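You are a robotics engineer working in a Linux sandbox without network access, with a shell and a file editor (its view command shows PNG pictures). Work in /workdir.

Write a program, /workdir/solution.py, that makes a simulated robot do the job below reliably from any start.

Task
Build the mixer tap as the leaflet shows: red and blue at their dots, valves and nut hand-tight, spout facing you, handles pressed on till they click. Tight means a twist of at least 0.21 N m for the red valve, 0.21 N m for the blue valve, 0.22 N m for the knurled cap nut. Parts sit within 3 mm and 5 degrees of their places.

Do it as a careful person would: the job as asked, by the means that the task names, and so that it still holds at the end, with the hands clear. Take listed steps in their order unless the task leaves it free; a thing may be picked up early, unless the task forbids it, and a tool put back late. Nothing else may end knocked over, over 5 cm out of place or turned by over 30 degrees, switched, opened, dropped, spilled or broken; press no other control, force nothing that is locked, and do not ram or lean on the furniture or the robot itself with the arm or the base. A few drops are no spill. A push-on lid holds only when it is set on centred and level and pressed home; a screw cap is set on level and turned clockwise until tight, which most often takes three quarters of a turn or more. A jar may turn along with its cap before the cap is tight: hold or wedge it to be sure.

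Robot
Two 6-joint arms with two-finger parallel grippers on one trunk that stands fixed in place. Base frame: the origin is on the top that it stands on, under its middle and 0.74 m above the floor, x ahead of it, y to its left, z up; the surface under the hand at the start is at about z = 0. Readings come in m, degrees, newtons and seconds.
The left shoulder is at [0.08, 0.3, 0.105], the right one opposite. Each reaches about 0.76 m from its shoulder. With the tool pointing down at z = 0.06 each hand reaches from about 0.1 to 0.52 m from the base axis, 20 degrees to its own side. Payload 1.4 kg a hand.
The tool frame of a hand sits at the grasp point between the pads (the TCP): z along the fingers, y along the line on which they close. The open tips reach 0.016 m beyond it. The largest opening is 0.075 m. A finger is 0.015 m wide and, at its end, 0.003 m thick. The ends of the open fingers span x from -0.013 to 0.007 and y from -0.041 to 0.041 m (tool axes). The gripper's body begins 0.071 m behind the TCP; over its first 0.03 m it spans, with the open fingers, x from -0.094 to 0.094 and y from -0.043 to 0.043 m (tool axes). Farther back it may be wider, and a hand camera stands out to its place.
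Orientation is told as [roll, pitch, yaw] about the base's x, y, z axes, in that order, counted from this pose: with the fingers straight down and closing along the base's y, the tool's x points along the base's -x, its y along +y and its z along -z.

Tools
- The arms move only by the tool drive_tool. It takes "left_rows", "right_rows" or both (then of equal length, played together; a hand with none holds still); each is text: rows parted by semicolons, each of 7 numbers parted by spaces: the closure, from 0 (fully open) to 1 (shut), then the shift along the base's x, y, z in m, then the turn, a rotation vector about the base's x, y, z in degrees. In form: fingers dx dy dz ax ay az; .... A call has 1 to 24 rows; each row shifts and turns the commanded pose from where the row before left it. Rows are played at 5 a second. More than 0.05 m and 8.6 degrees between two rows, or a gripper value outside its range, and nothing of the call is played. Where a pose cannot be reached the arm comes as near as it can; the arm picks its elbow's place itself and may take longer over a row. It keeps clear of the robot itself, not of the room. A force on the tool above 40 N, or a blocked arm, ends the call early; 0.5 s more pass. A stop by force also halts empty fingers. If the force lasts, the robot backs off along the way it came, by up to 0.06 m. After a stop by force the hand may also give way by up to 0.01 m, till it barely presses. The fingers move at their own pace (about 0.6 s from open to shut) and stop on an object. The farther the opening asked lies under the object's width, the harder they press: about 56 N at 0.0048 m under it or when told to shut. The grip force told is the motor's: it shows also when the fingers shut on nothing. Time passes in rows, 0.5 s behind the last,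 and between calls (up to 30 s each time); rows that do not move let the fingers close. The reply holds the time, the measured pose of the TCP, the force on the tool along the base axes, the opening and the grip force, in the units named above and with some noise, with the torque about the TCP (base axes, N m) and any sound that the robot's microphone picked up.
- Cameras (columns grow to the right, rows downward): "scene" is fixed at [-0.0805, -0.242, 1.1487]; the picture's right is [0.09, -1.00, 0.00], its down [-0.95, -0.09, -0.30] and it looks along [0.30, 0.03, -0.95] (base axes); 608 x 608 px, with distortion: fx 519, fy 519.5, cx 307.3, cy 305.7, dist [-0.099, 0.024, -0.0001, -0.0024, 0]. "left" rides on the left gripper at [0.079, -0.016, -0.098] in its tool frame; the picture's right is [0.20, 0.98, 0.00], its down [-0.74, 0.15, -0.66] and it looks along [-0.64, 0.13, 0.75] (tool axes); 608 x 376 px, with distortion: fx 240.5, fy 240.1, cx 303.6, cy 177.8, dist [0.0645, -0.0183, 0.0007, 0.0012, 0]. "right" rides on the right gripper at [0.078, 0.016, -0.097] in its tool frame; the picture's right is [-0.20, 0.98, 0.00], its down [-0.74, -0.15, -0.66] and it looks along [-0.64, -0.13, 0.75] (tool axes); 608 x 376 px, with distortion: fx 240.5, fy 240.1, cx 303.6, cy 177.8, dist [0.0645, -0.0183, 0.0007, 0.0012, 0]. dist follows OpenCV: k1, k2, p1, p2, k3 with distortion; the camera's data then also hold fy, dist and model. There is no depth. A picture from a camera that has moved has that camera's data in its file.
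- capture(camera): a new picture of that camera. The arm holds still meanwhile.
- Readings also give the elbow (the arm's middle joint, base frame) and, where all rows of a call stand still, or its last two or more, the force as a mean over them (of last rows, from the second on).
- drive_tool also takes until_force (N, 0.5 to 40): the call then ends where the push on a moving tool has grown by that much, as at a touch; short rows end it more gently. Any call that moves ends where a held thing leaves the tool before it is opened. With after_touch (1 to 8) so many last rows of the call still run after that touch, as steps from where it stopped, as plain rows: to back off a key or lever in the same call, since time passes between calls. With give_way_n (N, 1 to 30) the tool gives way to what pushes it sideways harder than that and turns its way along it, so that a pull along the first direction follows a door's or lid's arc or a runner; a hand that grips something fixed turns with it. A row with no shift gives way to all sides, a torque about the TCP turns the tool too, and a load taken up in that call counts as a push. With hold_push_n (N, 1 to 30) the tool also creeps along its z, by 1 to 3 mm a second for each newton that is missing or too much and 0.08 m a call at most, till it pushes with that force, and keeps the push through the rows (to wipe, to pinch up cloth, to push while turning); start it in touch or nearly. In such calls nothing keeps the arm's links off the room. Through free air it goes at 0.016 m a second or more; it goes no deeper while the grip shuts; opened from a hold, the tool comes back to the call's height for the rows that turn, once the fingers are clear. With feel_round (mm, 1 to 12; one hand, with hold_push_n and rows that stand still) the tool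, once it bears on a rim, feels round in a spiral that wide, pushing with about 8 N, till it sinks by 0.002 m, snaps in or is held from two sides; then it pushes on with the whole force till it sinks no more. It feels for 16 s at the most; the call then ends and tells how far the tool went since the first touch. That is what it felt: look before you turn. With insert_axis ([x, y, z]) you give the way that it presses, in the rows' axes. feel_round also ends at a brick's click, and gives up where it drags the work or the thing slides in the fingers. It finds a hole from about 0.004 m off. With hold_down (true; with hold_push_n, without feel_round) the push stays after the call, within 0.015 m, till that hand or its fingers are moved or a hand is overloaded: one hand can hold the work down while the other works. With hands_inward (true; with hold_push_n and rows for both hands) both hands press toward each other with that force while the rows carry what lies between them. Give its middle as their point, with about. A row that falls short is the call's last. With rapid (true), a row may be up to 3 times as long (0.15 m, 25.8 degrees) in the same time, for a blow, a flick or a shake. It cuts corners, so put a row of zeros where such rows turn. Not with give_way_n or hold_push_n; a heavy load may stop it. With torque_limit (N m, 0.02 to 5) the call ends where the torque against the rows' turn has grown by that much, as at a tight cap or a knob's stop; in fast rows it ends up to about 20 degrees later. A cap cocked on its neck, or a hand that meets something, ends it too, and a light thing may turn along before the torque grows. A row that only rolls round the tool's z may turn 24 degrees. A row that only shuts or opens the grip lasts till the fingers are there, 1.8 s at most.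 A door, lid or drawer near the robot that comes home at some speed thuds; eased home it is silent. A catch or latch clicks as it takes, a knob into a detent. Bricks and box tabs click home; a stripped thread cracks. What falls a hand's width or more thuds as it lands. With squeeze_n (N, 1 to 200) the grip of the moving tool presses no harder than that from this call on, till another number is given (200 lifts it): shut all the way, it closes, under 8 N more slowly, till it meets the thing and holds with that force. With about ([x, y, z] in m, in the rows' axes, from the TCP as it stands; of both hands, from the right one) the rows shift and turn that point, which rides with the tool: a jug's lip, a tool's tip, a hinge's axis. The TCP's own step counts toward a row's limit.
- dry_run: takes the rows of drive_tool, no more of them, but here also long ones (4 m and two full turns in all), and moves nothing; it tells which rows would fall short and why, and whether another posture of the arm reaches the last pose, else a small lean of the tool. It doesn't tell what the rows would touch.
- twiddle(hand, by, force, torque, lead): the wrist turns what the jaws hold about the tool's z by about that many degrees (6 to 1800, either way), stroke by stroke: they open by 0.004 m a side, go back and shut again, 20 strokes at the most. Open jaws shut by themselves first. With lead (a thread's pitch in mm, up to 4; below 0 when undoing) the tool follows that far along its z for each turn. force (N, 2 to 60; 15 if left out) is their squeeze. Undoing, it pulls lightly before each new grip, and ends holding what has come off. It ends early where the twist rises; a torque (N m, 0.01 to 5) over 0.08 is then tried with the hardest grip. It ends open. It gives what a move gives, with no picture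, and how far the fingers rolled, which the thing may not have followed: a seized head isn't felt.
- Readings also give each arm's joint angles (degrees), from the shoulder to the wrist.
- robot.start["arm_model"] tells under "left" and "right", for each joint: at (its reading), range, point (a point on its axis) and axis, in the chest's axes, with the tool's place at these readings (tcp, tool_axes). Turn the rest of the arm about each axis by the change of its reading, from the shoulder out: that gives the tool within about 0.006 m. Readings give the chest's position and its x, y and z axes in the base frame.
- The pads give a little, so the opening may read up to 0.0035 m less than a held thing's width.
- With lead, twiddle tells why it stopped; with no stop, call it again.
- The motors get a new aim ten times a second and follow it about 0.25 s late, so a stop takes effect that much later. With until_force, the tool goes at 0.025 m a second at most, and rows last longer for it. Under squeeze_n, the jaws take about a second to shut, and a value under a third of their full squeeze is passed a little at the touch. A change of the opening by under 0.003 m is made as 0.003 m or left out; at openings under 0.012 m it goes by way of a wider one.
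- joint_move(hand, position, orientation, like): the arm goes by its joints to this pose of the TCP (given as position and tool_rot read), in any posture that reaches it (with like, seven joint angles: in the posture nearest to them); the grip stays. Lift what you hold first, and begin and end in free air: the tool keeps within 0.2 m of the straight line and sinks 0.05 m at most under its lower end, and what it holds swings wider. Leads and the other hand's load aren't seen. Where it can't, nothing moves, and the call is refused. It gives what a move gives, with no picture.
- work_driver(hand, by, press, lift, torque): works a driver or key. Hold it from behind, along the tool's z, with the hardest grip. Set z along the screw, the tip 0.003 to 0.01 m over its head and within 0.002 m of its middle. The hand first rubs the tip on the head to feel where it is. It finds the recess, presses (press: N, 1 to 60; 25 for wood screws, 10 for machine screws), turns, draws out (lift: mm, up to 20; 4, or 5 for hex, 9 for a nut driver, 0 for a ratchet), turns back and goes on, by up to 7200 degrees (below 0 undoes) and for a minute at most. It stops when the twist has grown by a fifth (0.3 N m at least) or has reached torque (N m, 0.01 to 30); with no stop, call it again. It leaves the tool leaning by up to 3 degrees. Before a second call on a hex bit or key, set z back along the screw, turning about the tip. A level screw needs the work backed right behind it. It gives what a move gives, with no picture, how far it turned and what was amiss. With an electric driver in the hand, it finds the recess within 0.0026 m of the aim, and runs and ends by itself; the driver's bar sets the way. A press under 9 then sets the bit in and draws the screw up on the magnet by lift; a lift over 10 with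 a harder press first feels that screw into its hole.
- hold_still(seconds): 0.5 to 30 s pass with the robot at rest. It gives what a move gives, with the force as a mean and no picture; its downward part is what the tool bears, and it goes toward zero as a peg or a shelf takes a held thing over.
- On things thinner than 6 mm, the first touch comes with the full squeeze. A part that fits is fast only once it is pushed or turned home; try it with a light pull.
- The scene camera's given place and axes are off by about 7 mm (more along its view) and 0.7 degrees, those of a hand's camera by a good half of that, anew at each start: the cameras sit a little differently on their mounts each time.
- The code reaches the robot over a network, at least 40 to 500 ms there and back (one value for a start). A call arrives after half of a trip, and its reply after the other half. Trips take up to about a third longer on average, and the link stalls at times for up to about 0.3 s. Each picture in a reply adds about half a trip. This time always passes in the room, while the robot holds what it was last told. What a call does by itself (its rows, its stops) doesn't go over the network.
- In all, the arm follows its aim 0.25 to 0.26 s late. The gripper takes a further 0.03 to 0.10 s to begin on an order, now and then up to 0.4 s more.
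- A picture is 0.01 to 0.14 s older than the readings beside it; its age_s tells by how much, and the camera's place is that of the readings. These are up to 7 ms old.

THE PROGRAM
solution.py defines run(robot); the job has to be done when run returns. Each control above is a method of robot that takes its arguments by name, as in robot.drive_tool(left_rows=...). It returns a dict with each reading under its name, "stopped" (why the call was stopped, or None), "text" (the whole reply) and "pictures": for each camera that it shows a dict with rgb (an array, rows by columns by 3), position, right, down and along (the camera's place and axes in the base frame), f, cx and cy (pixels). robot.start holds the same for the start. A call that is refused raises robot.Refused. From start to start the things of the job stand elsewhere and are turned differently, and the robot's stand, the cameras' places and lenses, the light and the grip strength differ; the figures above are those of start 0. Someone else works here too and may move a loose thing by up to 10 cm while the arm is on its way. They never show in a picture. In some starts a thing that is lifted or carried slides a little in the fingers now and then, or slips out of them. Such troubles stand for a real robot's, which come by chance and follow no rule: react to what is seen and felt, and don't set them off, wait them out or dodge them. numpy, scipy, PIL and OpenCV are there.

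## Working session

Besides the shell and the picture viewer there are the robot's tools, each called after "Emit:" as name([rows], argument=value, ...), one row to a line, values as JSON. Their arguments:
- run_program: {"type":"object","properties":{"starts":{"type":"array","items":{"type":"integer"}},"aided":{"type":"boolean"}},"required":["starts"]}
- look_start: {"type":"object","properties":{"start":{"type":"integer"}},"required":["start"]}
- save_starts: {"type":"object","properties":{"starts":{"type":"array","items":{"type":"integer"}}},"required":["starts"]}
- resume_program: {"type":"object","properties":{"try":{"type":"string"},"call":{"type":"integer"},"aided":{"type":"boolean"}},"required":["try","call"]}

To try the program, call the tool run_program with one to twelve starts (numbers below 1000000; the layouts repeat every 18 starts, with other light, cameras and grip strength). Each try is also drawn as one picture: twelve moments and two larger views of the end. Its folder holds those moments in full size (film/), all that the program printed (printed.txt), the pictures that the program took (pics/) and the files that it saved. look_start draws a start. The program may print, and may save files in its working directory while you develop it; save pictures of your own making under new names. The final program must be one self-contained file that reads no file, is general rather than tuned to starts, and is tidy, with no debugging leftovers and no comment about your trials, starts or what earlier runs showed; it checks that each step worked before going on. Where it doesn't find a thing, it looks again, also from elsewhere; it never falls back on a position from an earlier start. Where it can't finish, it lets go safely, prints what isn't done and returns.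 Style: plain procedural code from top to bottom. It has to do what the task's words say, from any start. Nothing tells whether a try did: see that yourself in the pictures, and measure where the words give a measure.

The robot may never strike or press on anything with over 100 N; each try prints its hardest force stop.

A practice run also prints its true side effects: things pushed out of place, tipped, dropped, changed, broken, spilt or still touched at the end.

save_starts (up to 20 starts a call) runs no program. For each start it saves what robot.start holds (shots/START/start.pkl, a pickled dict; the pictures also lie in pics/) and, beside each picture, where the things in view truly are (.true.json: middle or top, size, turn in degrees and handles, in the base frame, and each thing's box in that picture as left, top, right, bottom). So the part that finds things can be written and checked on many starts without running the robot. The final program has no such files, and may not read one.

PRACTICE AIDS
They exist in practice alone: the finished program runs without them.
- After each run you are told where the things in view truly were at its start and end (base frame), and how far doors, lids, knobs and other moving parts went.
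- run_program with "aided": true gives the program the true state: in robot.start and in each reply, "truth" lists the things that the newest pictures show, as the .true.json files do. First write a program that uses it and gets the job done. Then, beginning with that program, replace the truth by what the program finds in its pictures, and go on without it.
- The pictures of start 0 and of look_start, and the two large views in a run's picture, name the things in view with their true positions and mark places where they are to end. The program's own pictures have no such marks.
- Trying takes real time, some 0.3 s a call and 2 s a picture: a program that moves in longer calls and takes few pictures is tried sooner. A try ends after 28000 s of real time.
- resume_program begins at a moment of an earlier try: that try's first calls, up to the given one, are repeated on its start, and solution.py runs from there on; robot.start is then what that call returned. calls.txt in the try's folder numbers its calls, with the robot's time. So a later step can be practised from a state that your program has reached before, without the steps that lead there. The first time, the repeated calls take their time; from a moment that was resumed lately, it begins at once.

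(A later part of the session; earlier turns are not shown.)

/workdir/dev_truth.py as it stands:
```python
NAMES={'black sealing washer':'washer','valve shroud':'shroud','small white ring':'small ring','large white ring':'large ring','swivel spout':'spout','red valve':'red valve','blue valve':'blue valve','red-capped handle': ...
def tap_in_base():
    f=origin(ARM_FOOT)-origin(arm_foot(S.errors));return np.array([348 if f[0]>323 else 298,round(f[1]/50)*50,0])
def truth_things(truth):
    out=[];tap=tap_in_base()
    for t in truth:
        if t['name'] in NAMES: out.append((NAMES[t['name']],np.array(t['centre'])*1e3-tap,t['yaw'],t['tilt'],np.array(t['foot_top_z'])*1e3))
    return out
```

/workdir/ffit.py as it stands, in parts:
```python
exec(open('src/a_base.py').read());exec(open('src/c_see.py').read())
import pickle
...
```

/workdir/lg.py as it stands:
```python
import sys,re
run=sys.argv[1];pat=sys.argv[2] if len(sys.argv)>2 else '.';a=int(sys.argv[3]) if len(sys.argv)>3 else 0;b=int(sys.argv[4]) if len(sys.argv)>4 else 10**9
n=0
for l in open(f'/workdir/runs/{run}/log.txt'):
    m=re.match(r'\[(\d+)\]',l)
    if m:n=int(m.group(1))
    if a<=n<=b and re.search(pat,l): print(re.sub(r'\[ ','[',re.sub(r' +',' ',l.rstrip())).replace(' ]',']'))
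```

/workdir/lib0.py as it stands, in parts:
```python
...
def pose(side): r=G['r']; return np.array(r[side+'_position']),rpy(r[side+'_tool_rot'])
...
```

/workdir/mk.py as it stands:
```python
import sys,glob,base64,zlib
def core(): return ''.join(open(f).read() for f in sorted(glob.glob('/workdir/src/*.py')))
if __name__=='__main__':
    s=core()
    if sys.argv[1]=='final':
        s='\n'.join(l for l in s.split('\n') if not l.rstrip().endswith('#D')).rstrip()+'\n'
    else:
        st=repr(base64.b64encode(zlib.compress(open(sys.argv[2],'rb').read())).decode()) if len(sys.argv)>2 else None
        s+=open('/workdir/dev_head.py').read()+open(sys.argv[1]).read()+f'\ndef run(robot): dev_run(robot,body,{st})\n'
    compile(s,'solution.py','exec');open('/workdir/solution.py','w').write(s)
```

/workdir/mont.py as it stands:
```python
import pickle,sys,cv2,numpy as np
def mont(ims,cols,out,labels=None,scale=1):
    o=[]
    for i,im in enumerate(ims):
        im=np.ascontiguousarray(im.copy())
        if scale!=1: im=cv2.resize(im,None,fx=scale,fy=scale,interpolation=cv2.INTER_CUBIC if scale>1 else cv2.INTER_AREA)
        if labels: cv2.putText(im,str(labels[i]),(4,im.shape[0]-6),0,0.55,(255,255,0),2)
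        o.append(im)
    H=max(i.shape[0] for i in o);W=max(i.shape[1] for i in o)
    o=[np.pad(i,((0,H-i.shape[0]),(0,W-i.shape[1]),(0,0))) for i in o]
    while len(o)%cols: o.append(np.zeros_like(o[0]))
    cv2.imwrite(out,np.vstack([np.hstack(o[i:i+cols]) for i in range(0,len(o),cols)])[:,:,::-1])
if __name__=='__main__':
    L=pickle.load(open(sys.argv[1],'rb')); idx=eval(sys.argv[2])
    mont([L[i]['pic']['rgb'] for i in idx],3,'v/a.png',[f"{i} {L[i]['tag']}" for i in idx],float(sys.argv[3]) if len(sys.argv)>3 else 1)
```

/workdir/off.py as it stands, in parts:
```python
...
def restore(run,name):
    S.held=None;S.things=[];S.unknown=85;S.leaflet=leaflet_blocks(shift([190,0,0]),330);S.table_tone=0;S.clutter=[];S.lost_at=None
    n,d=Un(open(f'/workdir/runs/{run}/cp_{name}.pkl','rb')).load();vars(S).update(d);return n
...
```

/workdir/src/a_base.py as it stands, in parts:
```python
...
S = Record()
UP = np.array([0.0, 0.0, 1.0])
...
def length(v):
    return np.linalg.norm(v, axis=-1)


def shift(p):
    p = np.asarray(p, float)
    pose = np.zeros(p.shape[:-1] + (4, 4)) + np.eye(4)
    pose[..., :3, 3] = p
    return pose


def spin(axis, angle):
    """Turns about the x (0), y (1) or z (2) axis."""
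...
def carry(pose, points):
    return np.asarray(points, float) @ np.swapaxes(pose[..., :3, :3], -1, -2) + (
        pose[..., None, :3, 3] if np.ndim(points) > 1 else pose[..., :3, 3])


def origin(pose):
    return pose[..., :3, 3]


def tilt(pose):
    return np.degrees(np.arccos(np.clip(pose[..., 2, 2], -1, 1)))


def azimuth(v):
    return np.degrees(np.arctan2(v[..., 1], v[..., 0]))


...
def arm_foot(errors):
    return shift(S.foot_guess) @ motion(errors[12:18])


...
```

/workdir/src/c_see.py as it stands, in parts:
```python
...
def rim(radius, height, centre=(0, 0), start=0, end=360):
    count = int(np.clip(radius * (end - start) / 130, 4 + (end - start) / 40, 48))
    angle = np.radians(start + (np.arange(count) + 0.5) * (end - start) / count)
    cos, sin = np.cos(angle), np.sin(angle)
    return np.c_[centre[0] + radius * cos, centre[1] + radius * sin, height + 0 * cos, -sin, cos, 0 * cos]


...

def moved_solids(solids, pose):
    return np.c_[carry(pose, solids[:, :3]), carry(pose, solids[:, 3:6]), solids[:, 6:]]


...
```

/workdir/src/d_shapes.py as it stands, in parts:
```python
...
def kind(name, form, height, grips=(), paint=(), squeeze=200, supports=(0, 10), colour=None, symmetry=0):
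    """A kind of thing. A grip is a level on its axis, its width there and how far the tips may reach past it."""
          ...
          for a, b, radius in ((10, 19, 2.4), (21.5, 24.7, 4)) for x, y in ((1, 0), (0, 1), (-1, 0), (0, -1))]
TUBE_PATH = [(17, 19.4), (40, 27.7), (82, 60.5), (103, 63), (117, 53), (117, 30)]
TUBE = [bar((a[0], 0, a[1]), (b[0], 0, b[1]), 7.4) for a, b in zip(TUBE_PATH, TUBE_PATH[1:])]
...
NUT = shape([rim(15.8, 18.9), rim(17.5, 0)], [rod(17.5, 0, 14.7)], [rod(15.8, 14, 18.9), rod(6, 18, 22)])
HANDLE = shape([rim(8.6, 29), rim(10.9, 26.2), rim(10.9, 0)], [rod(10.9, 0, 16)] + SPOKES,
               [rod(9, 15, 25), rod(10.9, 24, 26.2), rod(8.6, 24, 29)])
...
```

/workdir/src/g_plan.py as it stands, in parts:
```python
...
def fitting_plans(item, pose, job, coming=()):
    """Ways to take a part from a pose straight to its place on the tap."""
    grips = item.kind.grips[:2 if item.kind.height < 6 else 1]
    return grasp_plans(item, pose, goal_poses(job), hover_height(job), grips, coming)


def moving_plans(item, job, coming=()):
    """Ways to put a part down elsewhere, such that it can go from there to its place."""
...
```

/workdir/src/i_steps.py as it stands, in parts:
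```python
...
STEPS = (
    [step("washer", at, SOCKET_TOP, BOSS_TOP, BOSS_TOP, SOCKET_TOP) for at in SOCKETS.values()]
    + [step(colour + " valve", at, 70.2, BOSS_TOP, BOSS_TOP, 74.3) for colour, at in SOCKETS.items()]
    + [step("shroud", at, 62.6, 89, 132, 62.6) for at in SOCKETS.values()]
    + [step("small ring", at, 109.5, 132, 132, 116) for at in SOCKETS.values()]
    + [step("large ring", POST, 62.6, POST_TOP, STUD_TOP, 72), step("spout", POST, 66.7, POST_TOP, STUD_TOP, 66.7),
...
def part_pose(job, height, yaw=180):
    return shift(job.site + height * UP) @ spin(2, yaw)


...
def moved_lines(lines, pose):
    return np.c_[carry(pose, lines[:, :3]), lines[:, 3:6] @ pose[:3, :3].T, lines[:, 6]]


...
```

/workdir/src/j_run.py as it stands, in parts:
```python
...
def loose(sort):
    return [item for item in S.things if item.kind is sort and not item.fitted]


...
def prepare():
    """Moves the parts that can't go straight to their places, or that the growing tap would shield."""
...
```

```bash
cd /workdir; cat src/i_steps.py src/j_run.py; cat off.py
```

```text
# ---------------------------------------------------------------- putting parts on the tap

def step(name, site, seat, entry, clear, stop):
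    """Heights of the part's foot: at its seat, where it meets its pin, over the pin's tip, and where it is let go."""
    return Record(kind=KINDS[name], site=np.array([*site, 0.0]), seat=seat, entry=entry, clear=clear, stop=stop)


POST = (0, 0)
STEPS = (
    [step("washer", at, SOCKET_TOP, BOSS_TOP, BOSS_TOP, SOCKET_TOP) for at in SOCKETS.values()]
    + [step(colour + " valve", at, 70.2, BOSS_TOP, BOSS_TOP, 74.3) for colour, at in SOCKETS.items()]
    + [step("shroud", at, 62.6, 89, 132, 62.6) for at in SOCKETS.values()]
    + [step("small ring", at, 109.5, 132, 132, 116) for at in SOCKETS.values()]
    + [step("large ring", POST, 62.6, POST_TOP, STUD_TOP, 72), step("spout", POST, 66.7, POST_TOP, STUD_TOP, 66.7),
       step("large ring", POST, 115.3, POST_TOP, STUD_TOP, 115.3), step("nut", POST, 119.5, STUD_TOP, STUD_TOP, 127)]
    + [step(colour + " handle", at, 113.7, 132, 132, 120) for colour, at in SOCKETS.items()])


def part_pose(job, height, yaw=180):
    return shift(job.site + height * UP) @ spin(2, yaw)


def goal_poses(job):
    return part_pose(job, job.stop, [180] if job.kind.symmetry == 1 else np.arange(0, 360, 10))


def hover_height(job):
    return job.clear + 12 - job.stop


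def moved_lines(lines, pose):
    return np.c_[carry(pose, lines[:, :3]), lines[:, 3:6] @ pose[:3, :3].T, lines[:, 6]]


def assembly(without=None):
    """The outline of the tap with the parts that are on it."""
    forms = [(TAP, np.eye(4))] + [(item.kind.form, item.pose) for item in S.things if item.fitted and item is not without]
    return Record(edges=np.concatenate([moved_lines(form.edges, pose) for form, pose in forms]),
                  sides=np.concatenate([moved_lines(form.sides, pose) for form, pose in forms]),
                  solids=np.concatenate([moved_solids(form.solids, pose) for form, pose in forms]))


def locate_tap(view, job, item):
    """Where the tap seems to be from here, by the arm's readings; the item may hide some of it."""
    form, hiding = assembly(item), moved_solids(item.kind.form.solids, item.pose)
    pose, _ = best_pose(view, form, shift(grid(*[np.arange(-6, 6.1)] * 2, (-3, 0, 3))), hiding)
    found = fit([view], form, pose, [1.5, 1.5, 1.5, 3, 3, 2], shift(job.site + job.entry * UP), hiding, np.eye(4))
    note("tap", found.match, found.count, found.x)  #D
    keep(view, "tap", [("tap", found.pose)])  #D
    return found.pose if found.match > 0.4 and found.count > 40 else np.eye(4)


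def sight(job):
    """Looks at the held part and the tap; returns where the tap seems to be."""
    check_hold()
    view = look()
    S.held.pose = view.tool @ S.hold
    tap = locate_tap(view, job, S.held)
    measure_hold(view, moved_solids(assembly(S.held).solids, tap))
    assist(view, tap)  #D
    return tap


def held_pose(tap):
    """The held part's pose in the tap's frame."""
    return inverse(tap) @ tool() @ S.hold


def yaw_of(pose):
    return azimuth(np.array([pose[0, 0] + pose[1, 1], pose[1, 0] - pose[0, 1]]))


def line_up(job, tap, height, offset, across, tries):
    """Holds the part upright with its foot at this height over its place."""
    yaw = 180 if job.kind.symmetry == 1 else yaw_of(held_pose(tap))
    settle(tap @ shift(offset) @ part_pose(job, height, yaw) @ inverse(S.hold), origin(S.hold), across, 2, tries)


def insert(job):
    """Lowers the held part onto its pin or into its hole, and tries a little aside where it meets the edge."""
    travel(joints_for(lifted(placing_pose(goal_poses(job), hover_height(job)), hover_height(job))))
    tap = sight(job)
    line_up(job, tap, job.clear + 6, np.zeros(3), 1.5, 2)
    ahead = unit((job.site - origin(tool() @ CAMERA_MOUNT)) * [1, 1, 0])
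    inside = max(job.entry - 6, job.stop + 1.5)
    for along, aside in ((0, 0), (0, 0), (1, 0), (-1, 0), (2, 0), (-2, 0), (0, 1), (0, -1), (3, 0), (-3, 0)):
        offset = 1.1 * (along * ahead + aside * np.cross(UP, ahead))
        if job.clear > job.entry:
            line_up(job, tap, job.entry + 5, offset, 1.5, 2)
        tap = sight(job)
        line_up(job, tap, job.entry + 3, offset, 0.6, 4)
        note("peck", along, aside, origin(held_pose(tap)) - job.site - job.entry * UP)  #D
        lower(held_pose(tap)[2, 3] - max(inside - 2.5, job.stop - 1.5), 5)
        note("pecked", origin(held_pose(tap)) - job.site - job.entry * UP, "inside", inside - job.entry)  #D
        if held_pose(tap)[2, 3] < inside:
            break
        nudge(9 * UP)
    else:
        raise Failed("the %s did not go into its place" % job.kind.name)
    lower(held_pose(tap)[2, 3] - job.stop - 5, 7, 8)
    lower(held_pose(tap)[2, 3] - job.stop + 3 * (job.kind.height > 6), 6)
    tap = sight(job)
    note("inserted", origin(held_pose(tap)) - job.site, tilt(held_pose(tap)))  #D
    S.held.fitted = True
    let_go(max(job.clear + FINGER_TIP + 10 - tool()[2, 3], 20))


def measure_fitted(job, item):
    """Measures how a part sits on the tap, and returns where the tap seems to be."""
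    view, sort = look(), job.kind
    tap = locate_tap(view, job, item)
    hiding = moved_solids(assembly(item).solids, tap)
    yaw = yaw_of(item.pose)
    turns = spin(2, np.arange(-12, 12.1, 2) if sort.symmetry else [0])
    near = shift(grid(*[(-1, 0, 1)] * 2, [0]))
    poses = [best_pose(view, sort.form, ((tap @ near @ part_pose(job, z, yaw))[:, None] @ turns).reshape(-1, 4, 4), hiding)
             for z in np.arange(job.seat - 3, job.entry + 3, 1.0)]
    pose = max(poses, key=lambda best: best[1])[0]
    found = scored(view, sort, fit([view], sort.form, pose, [4, 4, 3, 0.7, 0.7, 1.5], None, hiding, None, (2, 1.5, 1.5)), hiding)
    item.pose = inverse(tap) @ found.pose
    note("fitted", sort.name, found.score, found.match, found.share, origin(item.pose) - job.site - job.seat * UP, "tilt", tilt(item.pose), "yaw", yaw_of(item.pose))  #D
    keep(view, "fitted", [(sort.name, found.pose)])  #D
    truth_of(item)  #D
    return tap


# ---------------------------------------------------------------- screwing and pressing

def plan_strokes(job, item):
    """The poses of the hand, on the part, between which it can turn it farthest."""
    grip, best = job.kind.grips[0], None
    headings = bearing(job.site) + np.arange(90, -106, -5)
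    blocks = nearby(obstacles(item), job.site)
    for lean in (0, 5, 10, 15, 20, 26, 32, 40):
        poses = part_pose(job, (job.seat + job.stop) / 2, headings) @ grasp(grip, lean)
        good = np.isfinite(pose_costs(poses, 6, grip[1] + 12, blocks)) & (abs(joints_for(poses)[:, 5]) < 106)
        for usable, run_of in itertools.groupby(range(len(good)), good.__getitem__):
            places = list(run_of)
            if usable and len(places) > 7 and (best is None or len(places) - 0.4 * lean > best[0]):
                best = len(places) - 0.4 * lean, poses[places[0]], 5.0 * (len(places) - 4)
    if best is None:
        raise Failed("there is no room to turn the %s" % job.kind.name)
    return best[1:]


def turn(centre, angle, step, **options):
    """Turns the hand about an upright axis; counterclockwise from above."""
    angles = np.linspace(0, angle, int(abs(angle) / step) + 2)
    path = joints_for(shift(centre) @ spin(2, angles) @ shift(-centre) @ tool())
    return play(path[:np.argmax(np.r_[np.isnan(path).any(1), True])], **options)


def tighten(centre):
    """Turns on by small steps, and tells whether the twist shows that the thread is tight."""
    twists = []
    for _ in range(8):
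        turn(centre, -3, 4)
        twists.append(S.reading["right_moment"][2])
        note("twists", twists)  #D
        if len(twists) > 1 and min(twists[-2:]) > TIGHT:
            return True
    return False


TIGHT = 0.36


def screw_down(job, item):
    """Turns a part clockwise, stroke by stroke, until it is tight."""
    start, stroke = plan_strokes(job, item)
    grip = job.kind.grips[0]
    note("strokes", stroke, 180 - tilt(start), joints_for(start))  #D
    set_opening(grip[1] + 12)
    reach_above(start, job.kind.height - grip[0] + grip[2] + 10)
    for _ in range(int(2000 / stroke) + 2):
        tap = measure_fitted(job, item)
        centre = carry(tap, job.site)
        settle(tap @ start, np.zeros(3), 1, 1, 3)
        set_opening(0, squeeze_n=200)
        if abs(S.opening - grip[1]) > 4:
            raise Failed("the %s was not gripped" % job.kind.name)
        nudge(-1.5 * UP)
        before = yaw_of(tool() @ DOWN)
        tight = not turn(centre, -stroke, 6, torque_limit=0.25) and tighten(centre)
        turned = (before - yaw_of(tool() @ DOWN) + 30) % 360 - 30
        note("stroke", turned, tight, S.opening, S.reading["right_moment"], origin(inverse(tap) @ tool()) - job.site)  #D
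        set_opening(grip[1] + 12)
        if tight:
            withdraw(job.kind.height - grip[0] + grip[2] + 10)
            return
        turn(centre, turned, 7.5)
    raise Failed("the %s did not get tight" % job.kind.name)


def reach_above(pose, height):
    """Travels to a place over a pose of the tool, leaning outward if the arm needs that to get so high."""
    travel(joints_for(raised(pose, height)))


def press_home(job, item):
    """Presses on a handle's cap with the shut fingers until it clicks."""
    blocks = nearby(obstacles(item), job.site)
    top = origin(item.pose)[2] + job.kind.height
    poses = np.array([part_pose(job, top, bearing(job.site)) @ grasp((0, 0, 0), lean) for lean in range(10, 41, 5)])
    pose = poses[np.argmax(np.isfinite(pose_costs(poses, 10, 0, blocks)))]
    set_opening(0, squeeze_n=20)
    reach_above(pose, 25)
    tap = measure_fitted(job, item)
    settle(lifted(tap @ pose, 4), FINGER_TIP * UP, 1, 2, 3)
    for _ in range(20):
        nudge(-7 * UP, 3.6)
        note("press", carry(inverse(tap) @ tool(), FINGER_TIP * UP) - job.site, S.reading["right_force"], said())  #D
        if "heard" in S.reading["text"] or S.reading["right_force"][2] > 34:
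            break
    withdraw(45)
    set_opening(50)


# ---------------------------------------------------------------- the whole job

def loose(sort):
    return [item for item in S.things if item.kind is sort and not item.fitted]


def move_aside(plan):
    take(plan)
    put_down(plan.goal @ spin(2, np.arange(0, 360, 10)))


def prepare():
    """Moves the parts that can't go straight to their places, or that the growing tap would shield."""
    for item in [item for item in S.things if item.kind.name in KINDS and not item.fitted]:
        last = max(i for i, job in enumerate(STEPS) if job.kind is item.kind)
        coming = [b for job in STEPS[:last] for b in blocks_of(thing(job.kind, part_pose(job, job.seat)))]
        direct = [plan.cost for plan in fitting_plans(item, item.pose, STEPS[last], coming)] + [np.inf]
        note("prepare", item.kind.name, direct[0])  #D
        if direct[0] > 9 and item.kind.height > 6:
            plans = moving_plans(item, STEPS[last], coming)
            if plans and plans[0].cost < direct[0] + 2:
                move_aside(plans[0])


def fetch(job):
    """Gets a part for the step into the hand, in a grasp that can bring it to its place."""
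    for _ in range(3):
        if not loose(job.kind):
            search(job.kind)
        direct = sorted((plan for item in loose(job.kind) for plan in fitting_plans(item, item.pose, job)),
                        key=lambda plan: plan.cost)
        moves = [] if direct and direct[0].cost < 12 else moving_plans(loose(job.kind)[0], job)
        if direct and (not moves or direct[0].cost < moves[0].cost + 2):
            take(direct[0])
            return
        if moves:
            move_aside(moves[0])
    raise Failed("the %s can't be taken where it is" % job.kind.name)


def fit_part(job):
    fetch(job)
    item = S.held
    insert(job)
    measure_fitted(job, item)
    if job.kind.name.endswith(("valve", "nut")):
        screw_down(job, item)
        measure_fitted(job, item)
    if job.kind.name.endswith("handle"):
        press_home(job, item)
        measure_fitted(job, item)
    item.pose = part_pose(job, job.seat, yaw_of(item.pose))


def get_ready(robot):
    """Finds the tap, learns the arm's errors and finds the parts."""
    S.robot, S.closure, S.held, S.lost_at, S.things, S.clutter = robot, 0.0, None, None, [], []
    S.unknown, S.leaflet, S.table_tone = 85, leaflet_blocks(shift([190, 0, 0]), 330), 0
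    take_reading(robot.start)
    raise_hands()
    views = calibrate() + survey(np.zeros(3), 1000, 14)
    checkpoint("cal")  #D
    find_furnishings(views)
    for sort in KINDS.values():
        add_things(views, sort, sum(job.kind is sort for job in STEPS))
    S.unknown = 0
    checkpoint("det")  #D


# offline helpers: exec(open('off.py').read())
import mk,sys,json,glob
exec(compile(mk.core()+open('/workdir/dev_head.py').read(),'core','exec'))
from mont import mont
LOG=sys.stdout
def calls(run): return {c['n']:c for c in pickle.load(open(f'/workdir/runs/{run}/calls.pkl','rb'))}
def restore(run,name):
    S.held=None;S.things=[];S.unknown=85;S.leaflet=leaflet_blocks(shift([190,0,0]),330);S.table_tone=0;S.clutter=[];S.lost_at=None
    n,d=Un(open(f'/workdir/runs/{run}/cp_{name}.pkl','rb')).load();vars(S).update(d);return n
def load_view(run,n,C=None):
    C=C or calls(run);k=n
    while 'right_position' not in C[k]['reply']: k-=1
    take_reading(C[k]['reply']);pic=dict(C[n]['reply']['pictures']['right']);fs=sorted(glob.glob(f'/workdir/runs/{run}/pics/*_right.png'),key=lambda f:int(f.split('/')[-1].split('_')[0]));sh=shots(C);pic['rgb']=cv2.imread(fs[len(fs)-len(sh)+sh.index(n)])[:,:,::-1]
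    v=make_view(pic,S.q,S.opening);v.call=n;return v
def shots(C): return [n for n,c in C.items() if c['name']=='capture' and 'right' in c['reply']['pictures']]
def overlay(v,items,ctr=None,half=70,scale=4,gamma=.7,mask=False):
    im=((v.rgb/255.)**gamma*255).astype('uint8')
    if mask: im[v.free==0]//=2
    if ctr is None: o=np.zeros(2)
    else:
        m=np.clip(project(v,np.array(ctr,float)),-200,800).astype(int);o=m-half;im=np.pad(im,((400,600),(400,400),(0,0)))[o[1]+400:o[1]+400+2*half,o[0]+400:o[0]+400+2*half]
    im=cv2.resize(im,None,fx=scale,fy=scale,interpolation=cv2.INTER_CUBIC)
    for k,(form,pose,*scr) in enumerate(items):
        for u in (project(v,seen_outline(v,form,pose,scr[0] if scr else None)[0])-o+.5)*scale-.5: cv2.circle(im,(int(round(u[0])),int(round(u[1]))),1 if scale>1.5 else 0,[(0,255,0),(255,0,255),(0,255,255),(255,255,0)][k%4],-1)
    return im
def kept(run,sel=lambda k:True,half=80,scale=2.5,cols=4,dots=True,out='v/a.png'):
    C=calls(run);ims=[];lab=[]
    for k in pickle.load(open(f'/workdir/runs/{run}/kept.pkl','rb')):
        if not sel(k): continue
        v=kept_view(run,k,C);items=[(assembly() if n=='tap' else KINDS[n].form,p) for n,p in k['items']]
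        n,p=k['items'][0]
        ims.append(overlay(v,items*dots,None,scale=1.3)[:340] if n=='tap' and half<100 else overlay(v,items*dots,carry(p,[0,0,90] if n=='tap' else KINDS[n].middle),half,scale));lab.append('%d %s'%(k['call'],k['tag']))
    mont(ims,cols,out,lab)
def kept_view(run,k,C):
    if getattr(S,'tone_of',None)!=run:
        f=sorted(glob.glob(f'/workdir/runs/{run}/cp_*.pkl'));S.table_tone=Un(open(f[0] if 'cal' not in f[0] else f[1],'rb')).load()[1]['table_tone'] if f else np.array([.2,-.4,5]);S.tone_of=run
    S.errors=C[k['call']]['errors'];S.foot_guess=C[k['call']]['foot'];AK={**KINDS,'tray':TRAY,'rest':REST}
    S.things=[Record(kind=AK[n],pose=p,fitted=f) for n,p,f in k['things']];return load_view(run,k['call'],C)
def fit_dims(build,x0,obs,free=None,reaches=(4,3,2,1.5,1.5,1.2,1.2),sx=1.0):
    """obs: list of [view,pose,spread,hiding]; joint fit of dimensions and poses"""
    x=np.array(x0,float);free=list(range(len(x))) if free is None else free;pri=[o[1] for o in obs]
    for reach in reaches:
        H=np.eye(len(free))/sx**2;g=(np.array(x0,float)-x)[free]/sx**2;form=build(x);res=[]
        for o,p0 in zip(obs,pri):
            v=o[0];f=fit([v],form,o[1],o[2],None,o[3],p0,(reach,reach));o[1]=f.pose
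            P,W=seen_outline(v,form,f.pose,o[3])
            if len(P)<8: continue
            uv,n=normals(v,P,W);gap,w=nearest_edges(v,uv,n,reach);res+=list(gap[w>.5]);w=w/(1+(3*gap/reach)**2)/.6
            J=[]
            for i in free:
                y=x.copy();y[i]+=.002;Q=seen_outline(v,build(y),f.pose,o[3])[0]
                d=length(P[:,None]-Q[None]);k=d.argmin(1);J.append(((project(v,Q[k])-uv)*n).sum(1)/.002*(d.min(1)<.02))
            piv=shift(origin(f.pose));K=((project(v,carry(piv@motion(.01*np.eye(6))@inverse(piv),P))-uv)*n).sum(2)/.01
            J=np.array(J);A=np.linalg.inv((K*w)@K.T+np.diag(1/np.array(o[2],float)**2));B=(J*w)@K.T
            H+=(J*w)@J.T-B@A@B.T;g+=J@(w*gap)
        x[free]+=np.linalg.solve(H,g)
    print('dims',x,'sd',np.sqrt(np.diag(np.linalg.inv(H))),'median gap',np.median(np.abs(res)).round(2),len(res));return x
```

```bash
cd /workdir; python lg.py 023_start7 'press|twists|stroke ' 0 2000 | cut -c1-230 | tail -42; ls runs/ | tr '\n' ' '; cat runs/LAY; cat d2.py; cat t10.py
```

```text
[1085] press [1.2 0.87 144.86] [0.7, 0.3, 5.5] []
[1086] press [1.56 0.68 144.54] [-2.5, -1.1, 6.4] []
[1087] press [1.6 0.88 144.3] [-1.0, -0.5, 9.4] []
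[1088] press [1.07 1.62 144.19] [0.3, -1.2, 11.9] []
[1089] press [0.98 1.9 143.81] [-1.2, -1.1, 17.5] []
[1090] press [0.85 1.61 143.52] [-1.4, -2.5, 20.2] []
[1091] press [0.67 1.59 142.25] [-1.7, -1.5, 21.6] ['heard: snap']
[1161] press [1.46 0.24 144.18] [0.1, -0.5, 4.7] []
[1162] press [1.47 0.38 143.85] [0.2, 0.2, 9.3] []
[1163] press [1.39 0.85 143.63] [-1.1, 0.2, 12.8] []
[1164] press [1.72 0.7 143.44] [-0.9, -0.4, 16.5] []
[1165] press [1.63 -0.21 142.24] [-3.0, -1.2, 20.0] ['heard: snap']
002_start1 003_start16 004_start18 004_start19 005_start4 006_start4 008_start0 008_start1 008_start9 009_start1 010_start2 010_start3 010_start4 010_start5 010_start6 010_start7 010_start8 010_start9 011_start4 012_start4 013_start4 014_start4 015_start4 016_start4 017_start4 018_start4 019_start10 019_start11 019_start12 019_start13 019_start14 019_start15 019_start16 019_start17 019_start5 019_start7 019_start8 020_start7 021_start7 022_start7 023_start7 LAY 008_start0
008_start1
010_start2
010_start3
010_start4
010_start6
010_start9
019_start10
019_start11
019_start12
019_start13
019_start14
019_start15
019_start16
019_start17
019_start5
019_start7
019_start8
exec(open('off.py').read());exec(open('dev_truth.py').read())
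LOG=io.StringIO()
run=sys.argv[1]
restore(run,'cal');C=calls(run);vs=[load_view(run,n,C) for n in shots(C)]
T={}
for c in C.values():
    for t in c['reply'].get('truth') or []: T[(t['name'],tuple(t['centre']))]=t
TT=truth_things(T.values());t0=time.time()
find_furnishings(vs);o=[]
for sort in KINDS.values():
    n=sum(j.kind is sort for j in STEPS);got=add_things(vs,sort,n)
    o+=['MISSING '+sort.name]*(n-len(got))
    for i in got:
        p=carry(i.pose,sort.middle if sort.name!='spout' else [54.5,0,37]);d=min([length((t[1]-p)) for t in TT if t[0]==sort.name]+[999])
        if d>6: o.append('%s off %.0f %s'%(sort.name,d,p.round()))
S.unknown=0;S.robot=Record(count=max(C));os.chdir('runs/'+run);checkpoint('det')
print(run,'%.0fs'%(time.time()-t0),o)
def body(robot):
    job=STEPS[11];item=[i for i in S.things if i.kind.name=='nut'][0]
    start,stroke=plan_strokes(job,item);note(stroke);reach_above(start,27)
    for k in range(4):
        tap=measure_fitted(job,item);centre=carry(tap,job.site);settle(tap@start,np.zeros(3),1,1,3);set_opening(0,squeeze_n=200);nudge(-1.5*UP);y0=yaw_of(tool()@DOWN);hi=0
        for i in range(int(stroke/6)):
            turn(centre,-6,3.1);m=S.reading['right_moment'][2];note('tw',round(wrap(y0-yaw_of(tool()@DOWN))),m,S.reading['right_force'],S.opening,said()[:2])
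            hi+=m>.6
            if hi>6: break
        set_opening(47);turn(centre,wrap(y0-yaw_of(tool()@DOWN)),7.5)
        if hi>6: break
    withdraw(27);measure_fitted(job,item);item.pose=part_pose(job,job.seat);S.done=12;checkpoint('s12')
    sp=[i for i in S.things if i.kind.name=='spout'][0];truth_of(sp)
    while S.done<len(STEPS):
        job=STEPS[S.done];note('=== STEP',S.done,job.kind.name)
        fit_part(job);S.done+=1;checkpoint('s%d'%S.done)
```

```bash
cd /workdir; cat hb.py; python hb.py 023_start7 handle | tail -30
```

```text
# replays in-hand measurements against the truth
exec(open('/workdir/off.py').read())
def bench(runs,names=None,verbose=True,pics=None):
    global LOG
    LOG=io.StringIO();R={};ims=[];lab=[]
    for run in runs:
        C=calls(run);K=pickle.load(open(f'runs/{run}/kept.pkl','rb'));taps={k['call']:k['items'][0][1] for k in K if k['tag']=='tap'};fresh=True
        for k in K:
            if k['tag']=='inspect': fresh=True
            if k['tag']!='hold' or (names and not k['held'].endswith(names)): continue
            v=kept_view(run,k,C);sort=KINDS[k['held']];S.robot=Record(truth=k['truth'],count=k['call'])
            if fresh: S.hold=k['hold'];fresh=False;S.grip=min(sort.grips,key=lambda g:abs(g[1]-S.opening))
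            S.held=min((i for i in S.things if i.kind is sort),key=lambda i:length(origin(i.pose)-origin(k['items'][0][1])));S.held.fitted=False;tap=taps.get(k['call'])
            hid=None if tap is None else moved_solids(assembly(S.held).solids,tap);prev=S.hold
            try: measure_hold(v,hid);ok=''
            except Failed: ok='FAILED'
            P=v.tool@S.hold;bad=bool(ok)
            if tap is not None:
                est,t=truth_near(sort,inverse(tap)@P)
                if t:
                    e=est-t[1];dt=tilt(inverse(tap)@P)-t[3];R.setdefault(sort.name.split()[-1] if 'ring' not in sort.name else sort.name,[]).append([length(e[:2]),e[2],dt,e@unit(est-origin(inverse(tap)@v.eye))]);bad|=length(e[:2])>1.6 or abs(dt)>4
                    if verbose>1 or (verbose and bad): print(run[4:],k['call'],sort.name,e.round(1),'tilt %.0f/%d'%(tilt(inverse(tap)@P),t[3]),LOG.getvalue().split('\n')[-2].split(sort.name)[-1],ok)
            if bad or pics=='all': ims.append(overlay(v,[(sort.form,P,hid)],carry(P,sort.middle),65,2.4));lab.append('%s %d'%(run[4:],k['call']))
    for n,r in R.items():
        r=np.array(r);print('%-11s n %d across med %.1f p90 %.1f max %.1f | z mean %.1f sd %.1f | depth mean %.1f | tilt sd %.1f'%(n,len(r),*np.percentile(r[:,0],[50,90,100]),r[:,1].mean(),r[:,1].std(),np.median(r[:,3]),r[:,2].std()))
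    if ims: mont(ims[:20],5,'v/a.png',lab[:20])
if __name__=='__main__': bench(sys.argv[1].split(','),tuple(sys.argv[2].split(',')) if len(sys.argv)>2 else None)
start7 1108 blue handle [ 0.2 -2.2  0.5] tilt 1/11  0.57 0.87 [-0.1   0.21 -0.13 -0.02 -0.04  0.22] 49.0 
start7 1111 blue handle [-0.3 -3.6  1.5] tilt 1/11  0.6 0.86 [-0.01  0.57  0.2  -0.03  0.03  0.14] 49.0 
start7 1120 blue handle [-1.   0.4  3.9] tilt 1/10  0.61 0.9 [-0.15  0.52 -0.07  0.1  -0.01  0.14] 49.0 
start7 1127 blue handle [-0.3 -0.8  1.3] tilt 1/11  0.57 0.73 [ 1.11  0.17  0.1   0.24 -0.15  0.16] 49.0 
start7 1135 blue handle [-2.1 -2.4  1.1] tilt 20/9  0.61 0.85 [-0.87 -1.33  0.28 -0.27  0.1  -0.29] 49.0 
start7 1141 blue handle [-0.3 -3.   1.2] tilt 3/9  0.61 0.94 [-0.16  0.4  -0.3  -0.04  0.05 -0.19] 49.0 
start7 1153 blue handle [-0.8  0.2  2.7] tilt 13/3  0.64 0.87 [-0.49  0.32  0.32  0.18  0.01 -0.14] 49.0 
handle      n 10 across med 1.1 p90 3.2 max 3.6 | z mean 1.0 sd 1.4 | depth mean -0.8 | tilt sd 7.7
```

View /workdir/v/a.png

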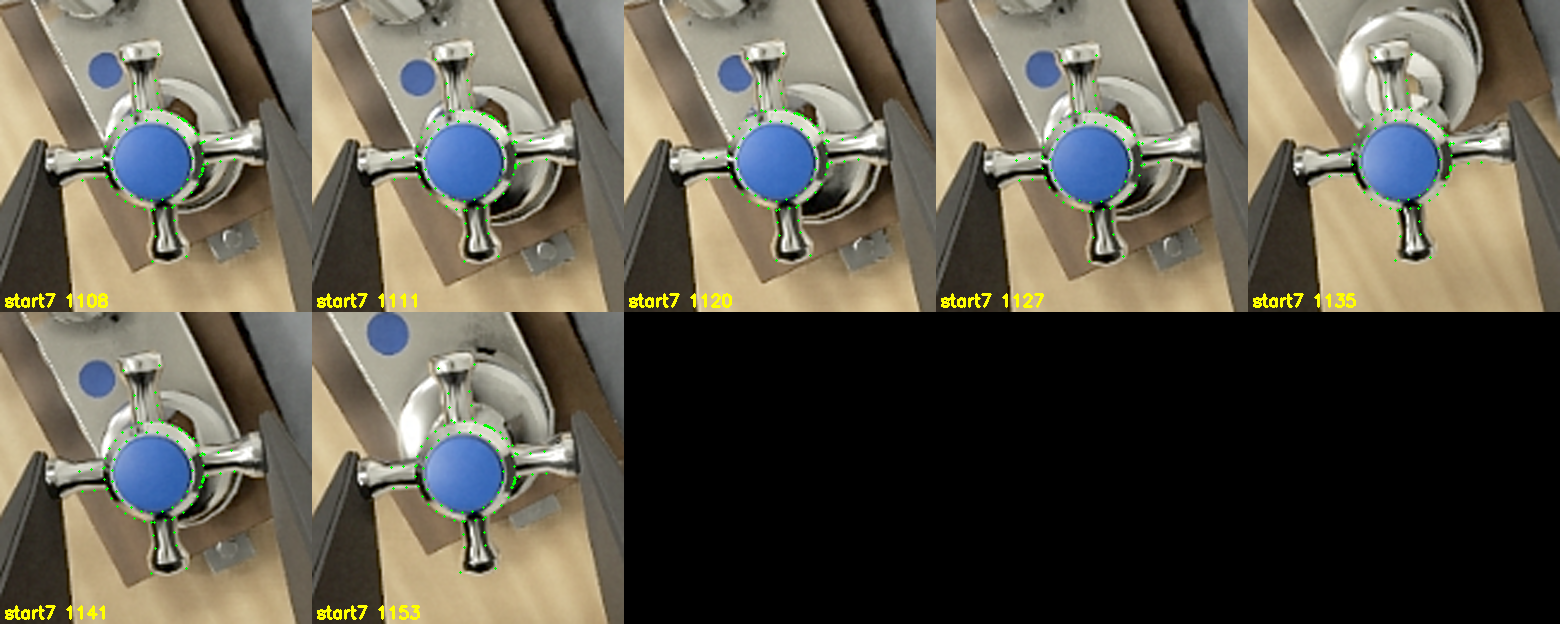

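```bash
cd /workdir; cat cal.py; python - <<'E'
import re
s=open('src/i_steps.py').read()
a=s.index('def moved_lines');b=s.index('def assembly')
s=s[:a]+s[b:];open('src/i_steps.py','w').write(s)
s=open('src/c_see.py').read()
s=s.replace('def moved_solids','''def moved_lines(lines, pose):
    return np.c_[carry(pose, lines[:, :3]), lines[:, 3:6] @ pose[:3, :3].T, lines[:, 6:]]


def moved_solids''');open('src/c_see.py','w').write(s)
s=open('src/d_shapes.py').read()
s=s.replace('TUBE_PATH =','KNOB_ENDS = [moved_lines(rim(3.6, 24.9), shift(21 * UP) @ spin(2, yaw) @ spin(1, 90)) for yaw in (0, 90, 180, 270)]\nTUBE_PATH =',1)
s=s.replace("rim(10.9, 26.2), rim(10.9, 0)], [rod","rim(10.9, 26.2), rim(10.9, 0)] + KNOB_ENDS, [rod")
open('src/d_shapes.py','w').write(s)
E
python hb.py 023_start7 handle | tail -30;  python hb.py 022_start7 handle | tail
```

```text
exec(open('off.py').read())
def gather(runs,name,tags=('hold','fitted','inspect')):
    out=[]
    for run in runs:
        C=calls(run);K=pickle.load(open(f'runs/{run}/kept.pkl','rb'));taps={k['call']:k['items'][0][1] for k in K if k['tag']=='tap'}
        for k in K:
            if k['tag'] in tags and k['items'][0][0].endswith(name):
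                v=kept_view(run,k,C);n,p=k['items'][0];sort=KINDS[n];S.robot=Record(truth=k['truth'],count=k['call'])
                tap=taps.get(k['call']);est,t=truth_near(sort,p if tap is None else inverse(tap)@p)
                o=Record(run=run,call=k['call'],tag=k['tag'],view=v,pose=p,tap=tap,true=None,tilt=t[3] if t else None,hiding=None,sort=sort)
                if k['tag']!='hold':
                    me=min((i for i in S.things if i.kind is sort),key=lambda i:length(origin(i.pose)-origin(p)))
                    o.hiding=screens(me) if tap is None else moved_solids(assembly(me).solids,tap)
                if tap is not None and t and length(est-t[1])<14:
                    o.true=carry(tap,t[1]);o.off=carry(p,sort.middle if n!='spout' else SPOUT_MID)-o.true
                out.append(o)
    return out
def tilt_search(o,form,mid):
    base=shift(-o.off)@o.pose if o.true is not None else o.pose;c=shift(carry(base,mid));ax=o.view.tool[:3,:3]
    best=None
    for a in (np.arange(-36,37,3) if o.tag=='hold' else [0]):
        R=motion([*(ax[:,1]*a),0,0,0]);P=c@R@inverse(c)@base
        if o.true is not None and o.tilt is not None and o.tag=='hold' and abs(tilt(inverse(o.tap)@P)-o.tilt)>5: continue
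        d=np.arange(-1.5,1.6,.5)*(1 if o.true is not None else 4);ps=shift(grid(d,[-.7,0,.7],d)@ax.T)@P
        q,s=best_pose(o.view,form,ps,o.hiding)
        if best is None or s>best[0]: best=(s,q,P)
    return best
def show(obs,form,mid,half=52,scale=3,cols=5,out='v/a.png'):
    mont([overlay(o.view,[(form,o.fit,o.hiding)],carry(o.fit,mid),half,scale) for o in obs],cols,out,['%s %d %s'%(o.run[4:],o.call,o.tag) for o in obs])
def calib(obs,build,x0,mid,free=None,sx=1.0,verbose=True):
    form=build(x0);L=[]
    for o in obs:
        b=tilt_search(o,form,mid)
        if b is None: b=(0,o.pose,o.pose)
        s,q,P=b;known=o.true is not None
        L.append([o.view,P if known else q,[3,3,3,.5,.5,.5] if known else [3,3,3,4,4,4],o.hiding])
    x=fit_dims(build,x0,L,free,reaches=(3,2,1.5,1.5,1.2,1.2),sx=sx);form=build(x);D=[]
    for o,l in zip(obs,L):
        f=fit([o.view],form,l[1],[6,6,6,8,8,8],None,o.hiding,None,(2,1.5,1.5,1.5));o.fit=f.pose;o.match=f.match
        if o.true is not None:
            e=carry(f.pose,mid)-o.true;ray=unit(o.true-origin(o.view.eye));o.depth=e@ray;D.append((o.tag,o.depth))
            if verbose: print(o.run[4:],o.call,o.tag,'m %.2f depth %.1f'%(f.match,e@ray),e-ray*(e@ray),'tilt %.0f/%s'%(tilt(inverse(o.tap)@f.pose),o.tilt))
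    for t in ('hold','fitted'):
        d=[b for a,b in D if a==t]
        if d: print(t,len(d),'depth median %.2f mad-sd %.2f'%(np.median(d),1.48*np.median(abs(d-np.median(d)))))
    return x
start7 1120 blue handle [-0.4  2.7  3.5] tilt 10/10  0.61 0.87 [-0.22  0.3  -0.1  -0.04  0.04 -0.26] 49.0 
start7 1135 blue handle [-1.8 -0.1 -0.2] tilt 8/9  0.55 0.79 [ 0.28 -0.8  -0.57  0.08 -0.06 -0.13] 49.0 
start7 1153 blue handle [-0.4  2.9  2.6] tilt 1/3  0.63 0.87 [-0.13  1.27 -0.24  0.09  0.13 -1.22] 49.0 
handle      n 10 across med 1.1 p90 2.8 max 2.9 | z mean 0.7 sd 1.3 | depth mean -0.2 | tilt sd 1.0
start7 992 blue handle [1.7 0.7 4.4] tilt 12/2  0.5 0.76 [ 1.95 10.47 -0.5   3.41 -0.66  0.66] 20.7 FAILED
start7 1001 blue handle [2.2 0.2 3.6] tilt 2/12  0.63 0.86 [ 2.16 12.37 -0.4   3.62 -0.04 -1.06] 20.7 FAILED
start7 1009 blue handle [2.3 0.4 4.9] tilt 7/7  0.51 0.79 [ 1.89 11.99 -1.02  3.65  0.02 -1.13] 20.7 FAILED
start7 1017 blue handle [2.7 0.6 4.1] tilt 5/8  0.58 0.84 [ 1.71 11.93 -0.46  3.66 -0.19 -0.79] 20.7 FAILED
start7 1024 blue handle [2.2 0.5 3.9] tilt 5/9  0.58 0.82 [ 2.03 12.1  -0.54  3.62 -0.05 -0.94] 20.7 FAILED
start7 1033 blue handle [2.  0.1 3.7] tilt 5/10  0.57 0.78 [ 1.9  11.7  -0.29  3.64 -0.31 -0.43] 20.7 FAILED
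start7 1042 blue handle [ 3.  -0.2  3.7] tilt 4/12  0.63 0.86 [ 1.52 12.4  -0.61  3.67 -0.01 -1.06] 20.7 FAILED
start7 1051 blue handle [3.2 0.3 4.2] tilt 3/14  0.57 0.76 [ 2.42 12.65 -0.61  3.78  0.06 -0.46] 20.7 FAILED
start7 1063 blue handle [ 2.4 -0.3  4.1] tilt 6/10  0.58 0.81 [ 1.83 12.07 -0.51  3.73 -0.14 -0.81] 20.7 FAILED
handle      n 13 across med 2.2 p90 3.0 max 3.2 | z mean 3.4 sd 1.2 | depth mean 1.0 | tilt sd 5.5
```

```bash
cd /workdir; cat > runall.sh <<'E'
cat runs/LAY | xargs -P2 -n1 env OMP_NUM_THREADS=1 OPENBLAS_NUM_THREADS=1 python "$@"
E
time bash runall.sh d2.py 2>&1 | cut -c1-200
```

```text
008_start1 38s ['MISSING spout']
008_start0 41s []
010_start2 44s []
010_start3 48s []
010_start4 42s ['shroud off 7 [-173. -207.   16.]']
010_start6 38s []
010_start9 41s ['shroud off 7 [-124. -160.   17.]']
019_start10 41s ['red handle off 6 [-105.  -58.    8.]']
019_start11 44s ['shroud off 11 [-116.  -52.   13.]']
019_start12 45s ['shroud off 7 [-122.  105.   16.]']
019_start13 46s ['spout off 6 [97. -7. 40.]']
019_start14 43s ['shroud off 6 [-80. -80.  17.]']
019_start15 47s ['small ring off 7 [-32. 239.  14.]']
019_start16 49s []
019_start17 43s []
019_start5 47s ['red valve off 6 [-33. 324.  12.]', 'shroud off 6 [-69. -29.  17.]']
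019_start7 45s []
019_start8 47s []
real	6m44.846s
user	13m9.149s
sys	0m3.023s
```

```bash
cd /workdir; cat > t.py <<'E'
exec(open('off.py').read())
LOG=io.StringIO()
run=sys.argv[1];restore(run,'det');t0=time.time();out=[]
def move_aside(plan):
    out.append('   move %s cost %.1f lean %d grip %s to %s'%(plan.item.kind.name,plan.cost,plan.lean,plan.grip,origin(plan.goal).round()));plan.item.pose=plan.goal
prepare()
o=[]
for job in STEPS:
    L=loose(job.kind)
    if not L: o.append('none');continue
    direct=sorted((p for i in L for p in fitting_plans(i,i.pose,job)),key=lambda p:p.cost)
    if not direct or direct[0].cost>12:
        m=moving_plans(L[0],job);out.append('   %s direct %s moves %s at %s tilt %d yaw %d r %d'%(job.kind.name,[round(p.cost,1) for p in direct[:1]],[round(p.cost,1) for p in m[:1]],carry(L[0].pose,job.kind.middle).round(),tilt(L[0].pose),azimuth(L[0].pose[:3,2]),length(origin(L[0].pose)-origin(arm_foot(S.errors)))))
    it=direct[0].item if direct else L[0];o.append('%.0f/%d'%(direct[0].cost,direct[0].lean) if direct else 'X')
    it.fitted=True;it.pose=part_pose(job,job.seat)
print(run,'%.0fs'%(time.time()-t0),' '.join(o));print('\n'.join(out))
E
time bash runall.sh t.py 2>&1 | grep -v '^$' | cut -c1-200
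```

```text
008_start0 22s 2/5 2/5 6/55 7/-50 2/20 2/25 2/15 2/15 1/15 2/20 2/15 3/15 2/20 5/-30
   move red valve cost 15.1 lean 105 grip (50, 7.5, 4) to [-126.   48.   15.]
008_start1 32s 2/5 2/5 7/65 6/55 1/15 2/15 2/15 2/10 2/15 none 2/10 3/10 1/15 1/15
   move red valve cost 10.6 lean 75 grip (26, 30, 5) to [-268.   94.   15.]
   move blue valve cost 7.6 lean 85 grip (26, 30, 5) to [-209. -284.   15.]
   move red handle cost 2.5 lean 5 grip (21, 50, 6) to [-120.   80.    0.]
010_start3 19s 2/10 2/15 2/20 6/55 2/20 2/20 3/20 3/30 2/25 2/20 4/35 4/15 5/-35 3/35
   move blue valve cost 11.9 lean 95 grip (26, 30, 5) to [-267.   55.   15.]
010_start2 30s 2/10 2/10 5/-45 6/55 1/20 2/20 3/15 3/20 2/20 2/20 3/25 4/15 2/20 4/-25
   move red valve cost 12.7 lean -90 grip (50, 7.5, 4) to [-192.  290.   15.]
   move blue valve cost 7.6 lean 85 grip (26, 30, 5) to [-123.  -26.   15.]
010_start4 28s 2/15 2/15 2/25 X 2/20 2/20 3/20 4/35 3/30 2/20 4/40 3/15 6/45 2/20
   move nut cost 6.6 lean 0 grip (10, 35, 5.5) to [-240.   40.    0.]
   blue valve direct [] moves [] at [ 85. 125.  12.] tilt 88 yaw 21 r 433
010_start6 29s 2/10 2/5 9/-50 6/-45 1/20 2/20 2/15 2/15 2/20 2/20 3/25 3/15 2/20 2/25
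   move blue valve cost 13.4 lean -90 grip (26, 30, 5) to [-192.  290.   15.]
019_start10 26s 2/20 2/10 2/25 X 2/20 8/50 3/25 4/30 3/30 2/20 4/40 3/15 3/30 2/20
   blue valve direct [] moves [] at [ 70. 134.  12.] tilt 89 yaw 61 r 428
010_start9 29s 2/15 2/20 7/-55 6/55 2/20 2/20 3/25 4/35 3/30 3/20 5/40 3/15 2/20 2/20
   move red valve cost 10.1 lean -60 grip (26, 30, 5) to [-130.  109.   15.]
   move blue valve cost 13.0 lean 100 grip (26, 30, 5) to [-189.  -35.   15.]
   move nut cost 7.3 lean 0 grip (10, 35, 5.5) to [ -40. -200.    0.]
019_start12 18s 2/10 2/25 2/25 6/55 1/20 1/20 3/25 4/35 3/30 3/15 4/35 3/10 4/-15 2/15
   move blue valve cost 10.7 lean 90 grip (26, 30, 5) to [-211.   -9.   15.]
019_start11 27s 3/15 3/30 6/-45 6/-45 2/25 2/20 3/30 4/40 4/35 4/20 6/45 5/15 2/25 2/20
   move red valve cost 16.4 lean -90 grip (26, 30, 5) to [-80.  64.  15.]
   move blue valve cost 14.2 lean -95 grip (50, 7.5, 4) to [-92. 134.  15.]
019_start13 20s 2/10 2/10 1/15 6/55 1/20 2/20 2/15 3/20 2/20 2/20 3/25 3/15 2/20 3/30
   move blue valve cost 7.7 lean 95 grip (26, 30, 5) to [-148. -170.   15.]
019_start14 30s 2/10 2/10 6/-45 5/-45 2/20 2/20 3/15 3/25 2/25 2/20 4/30 4/25 2/20 2/20
   move red valve cost 10.0 lean -85 grip (26, 30, 5) to [-191.  230.   15.]
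   move blue valve cost 11.9 lean -85 grip (50, 7.5, 4) to [-80. 144.  15.]
019_start15 23s 2/10 2/10 5/-45 8/-45 2/20 2/20 2/15 7/15 2/15 2/20 2/15 4/15 2/20 2/15
   move red valve cost 11.8 lean -75 grip (26, 30, 5) to [ -39. -223.   15.]
019_start16 18s 2/15 3/25 3/30 6/55 2/25 3/20 3/30 5/40 4/35 4/20 6/45 4/10 2/20 2/20
   move blue valve cost 16.4 lean 85 grip (26, 30, 5) to [-244.  -21.   15.]
019_start17 21s 2/10 2/5 1/10 6/55 2/20 2/25 2/15 2/15 2/15 2/20 2/15 7/30 2/20 4/-20
   move blue valve cost 14.1 lean 100 grip (50, 7.5, 4) to [-115.   41.   15.]
019_start5 21s 2/10 2/10 7/-50 5/-45 2/30 4/40 2/20 3/20 2/20 2/20 3/30 3/15 2/20 2/20
   move blue valve cost 12.0 lean -70 grip (26, 30, 5) to [-213.  290.   15.]
019_start7 21s 2/10 2/15 6/55 6/-40 2/25 2/20 3/20 3/25 2/20 2/20 3/30 4/15 2/20 4/-25
   move red valve cost 14.2 lean 105 grip (50, 7.5, 4) to [-95. -18.  15.]
019_start8 19s 2/15 2/20 2/25 5/-45 2/25 2/20 3/25 4/35 3/30 2/20 5/40 5/15 2/20 4/40
   move blue valve cost 13.0 lean -70 grip (8, 17, 5) to [-82. 145.  15.]
real	3m44.988s
user	7m2.767s
sys	0m8.796s
```

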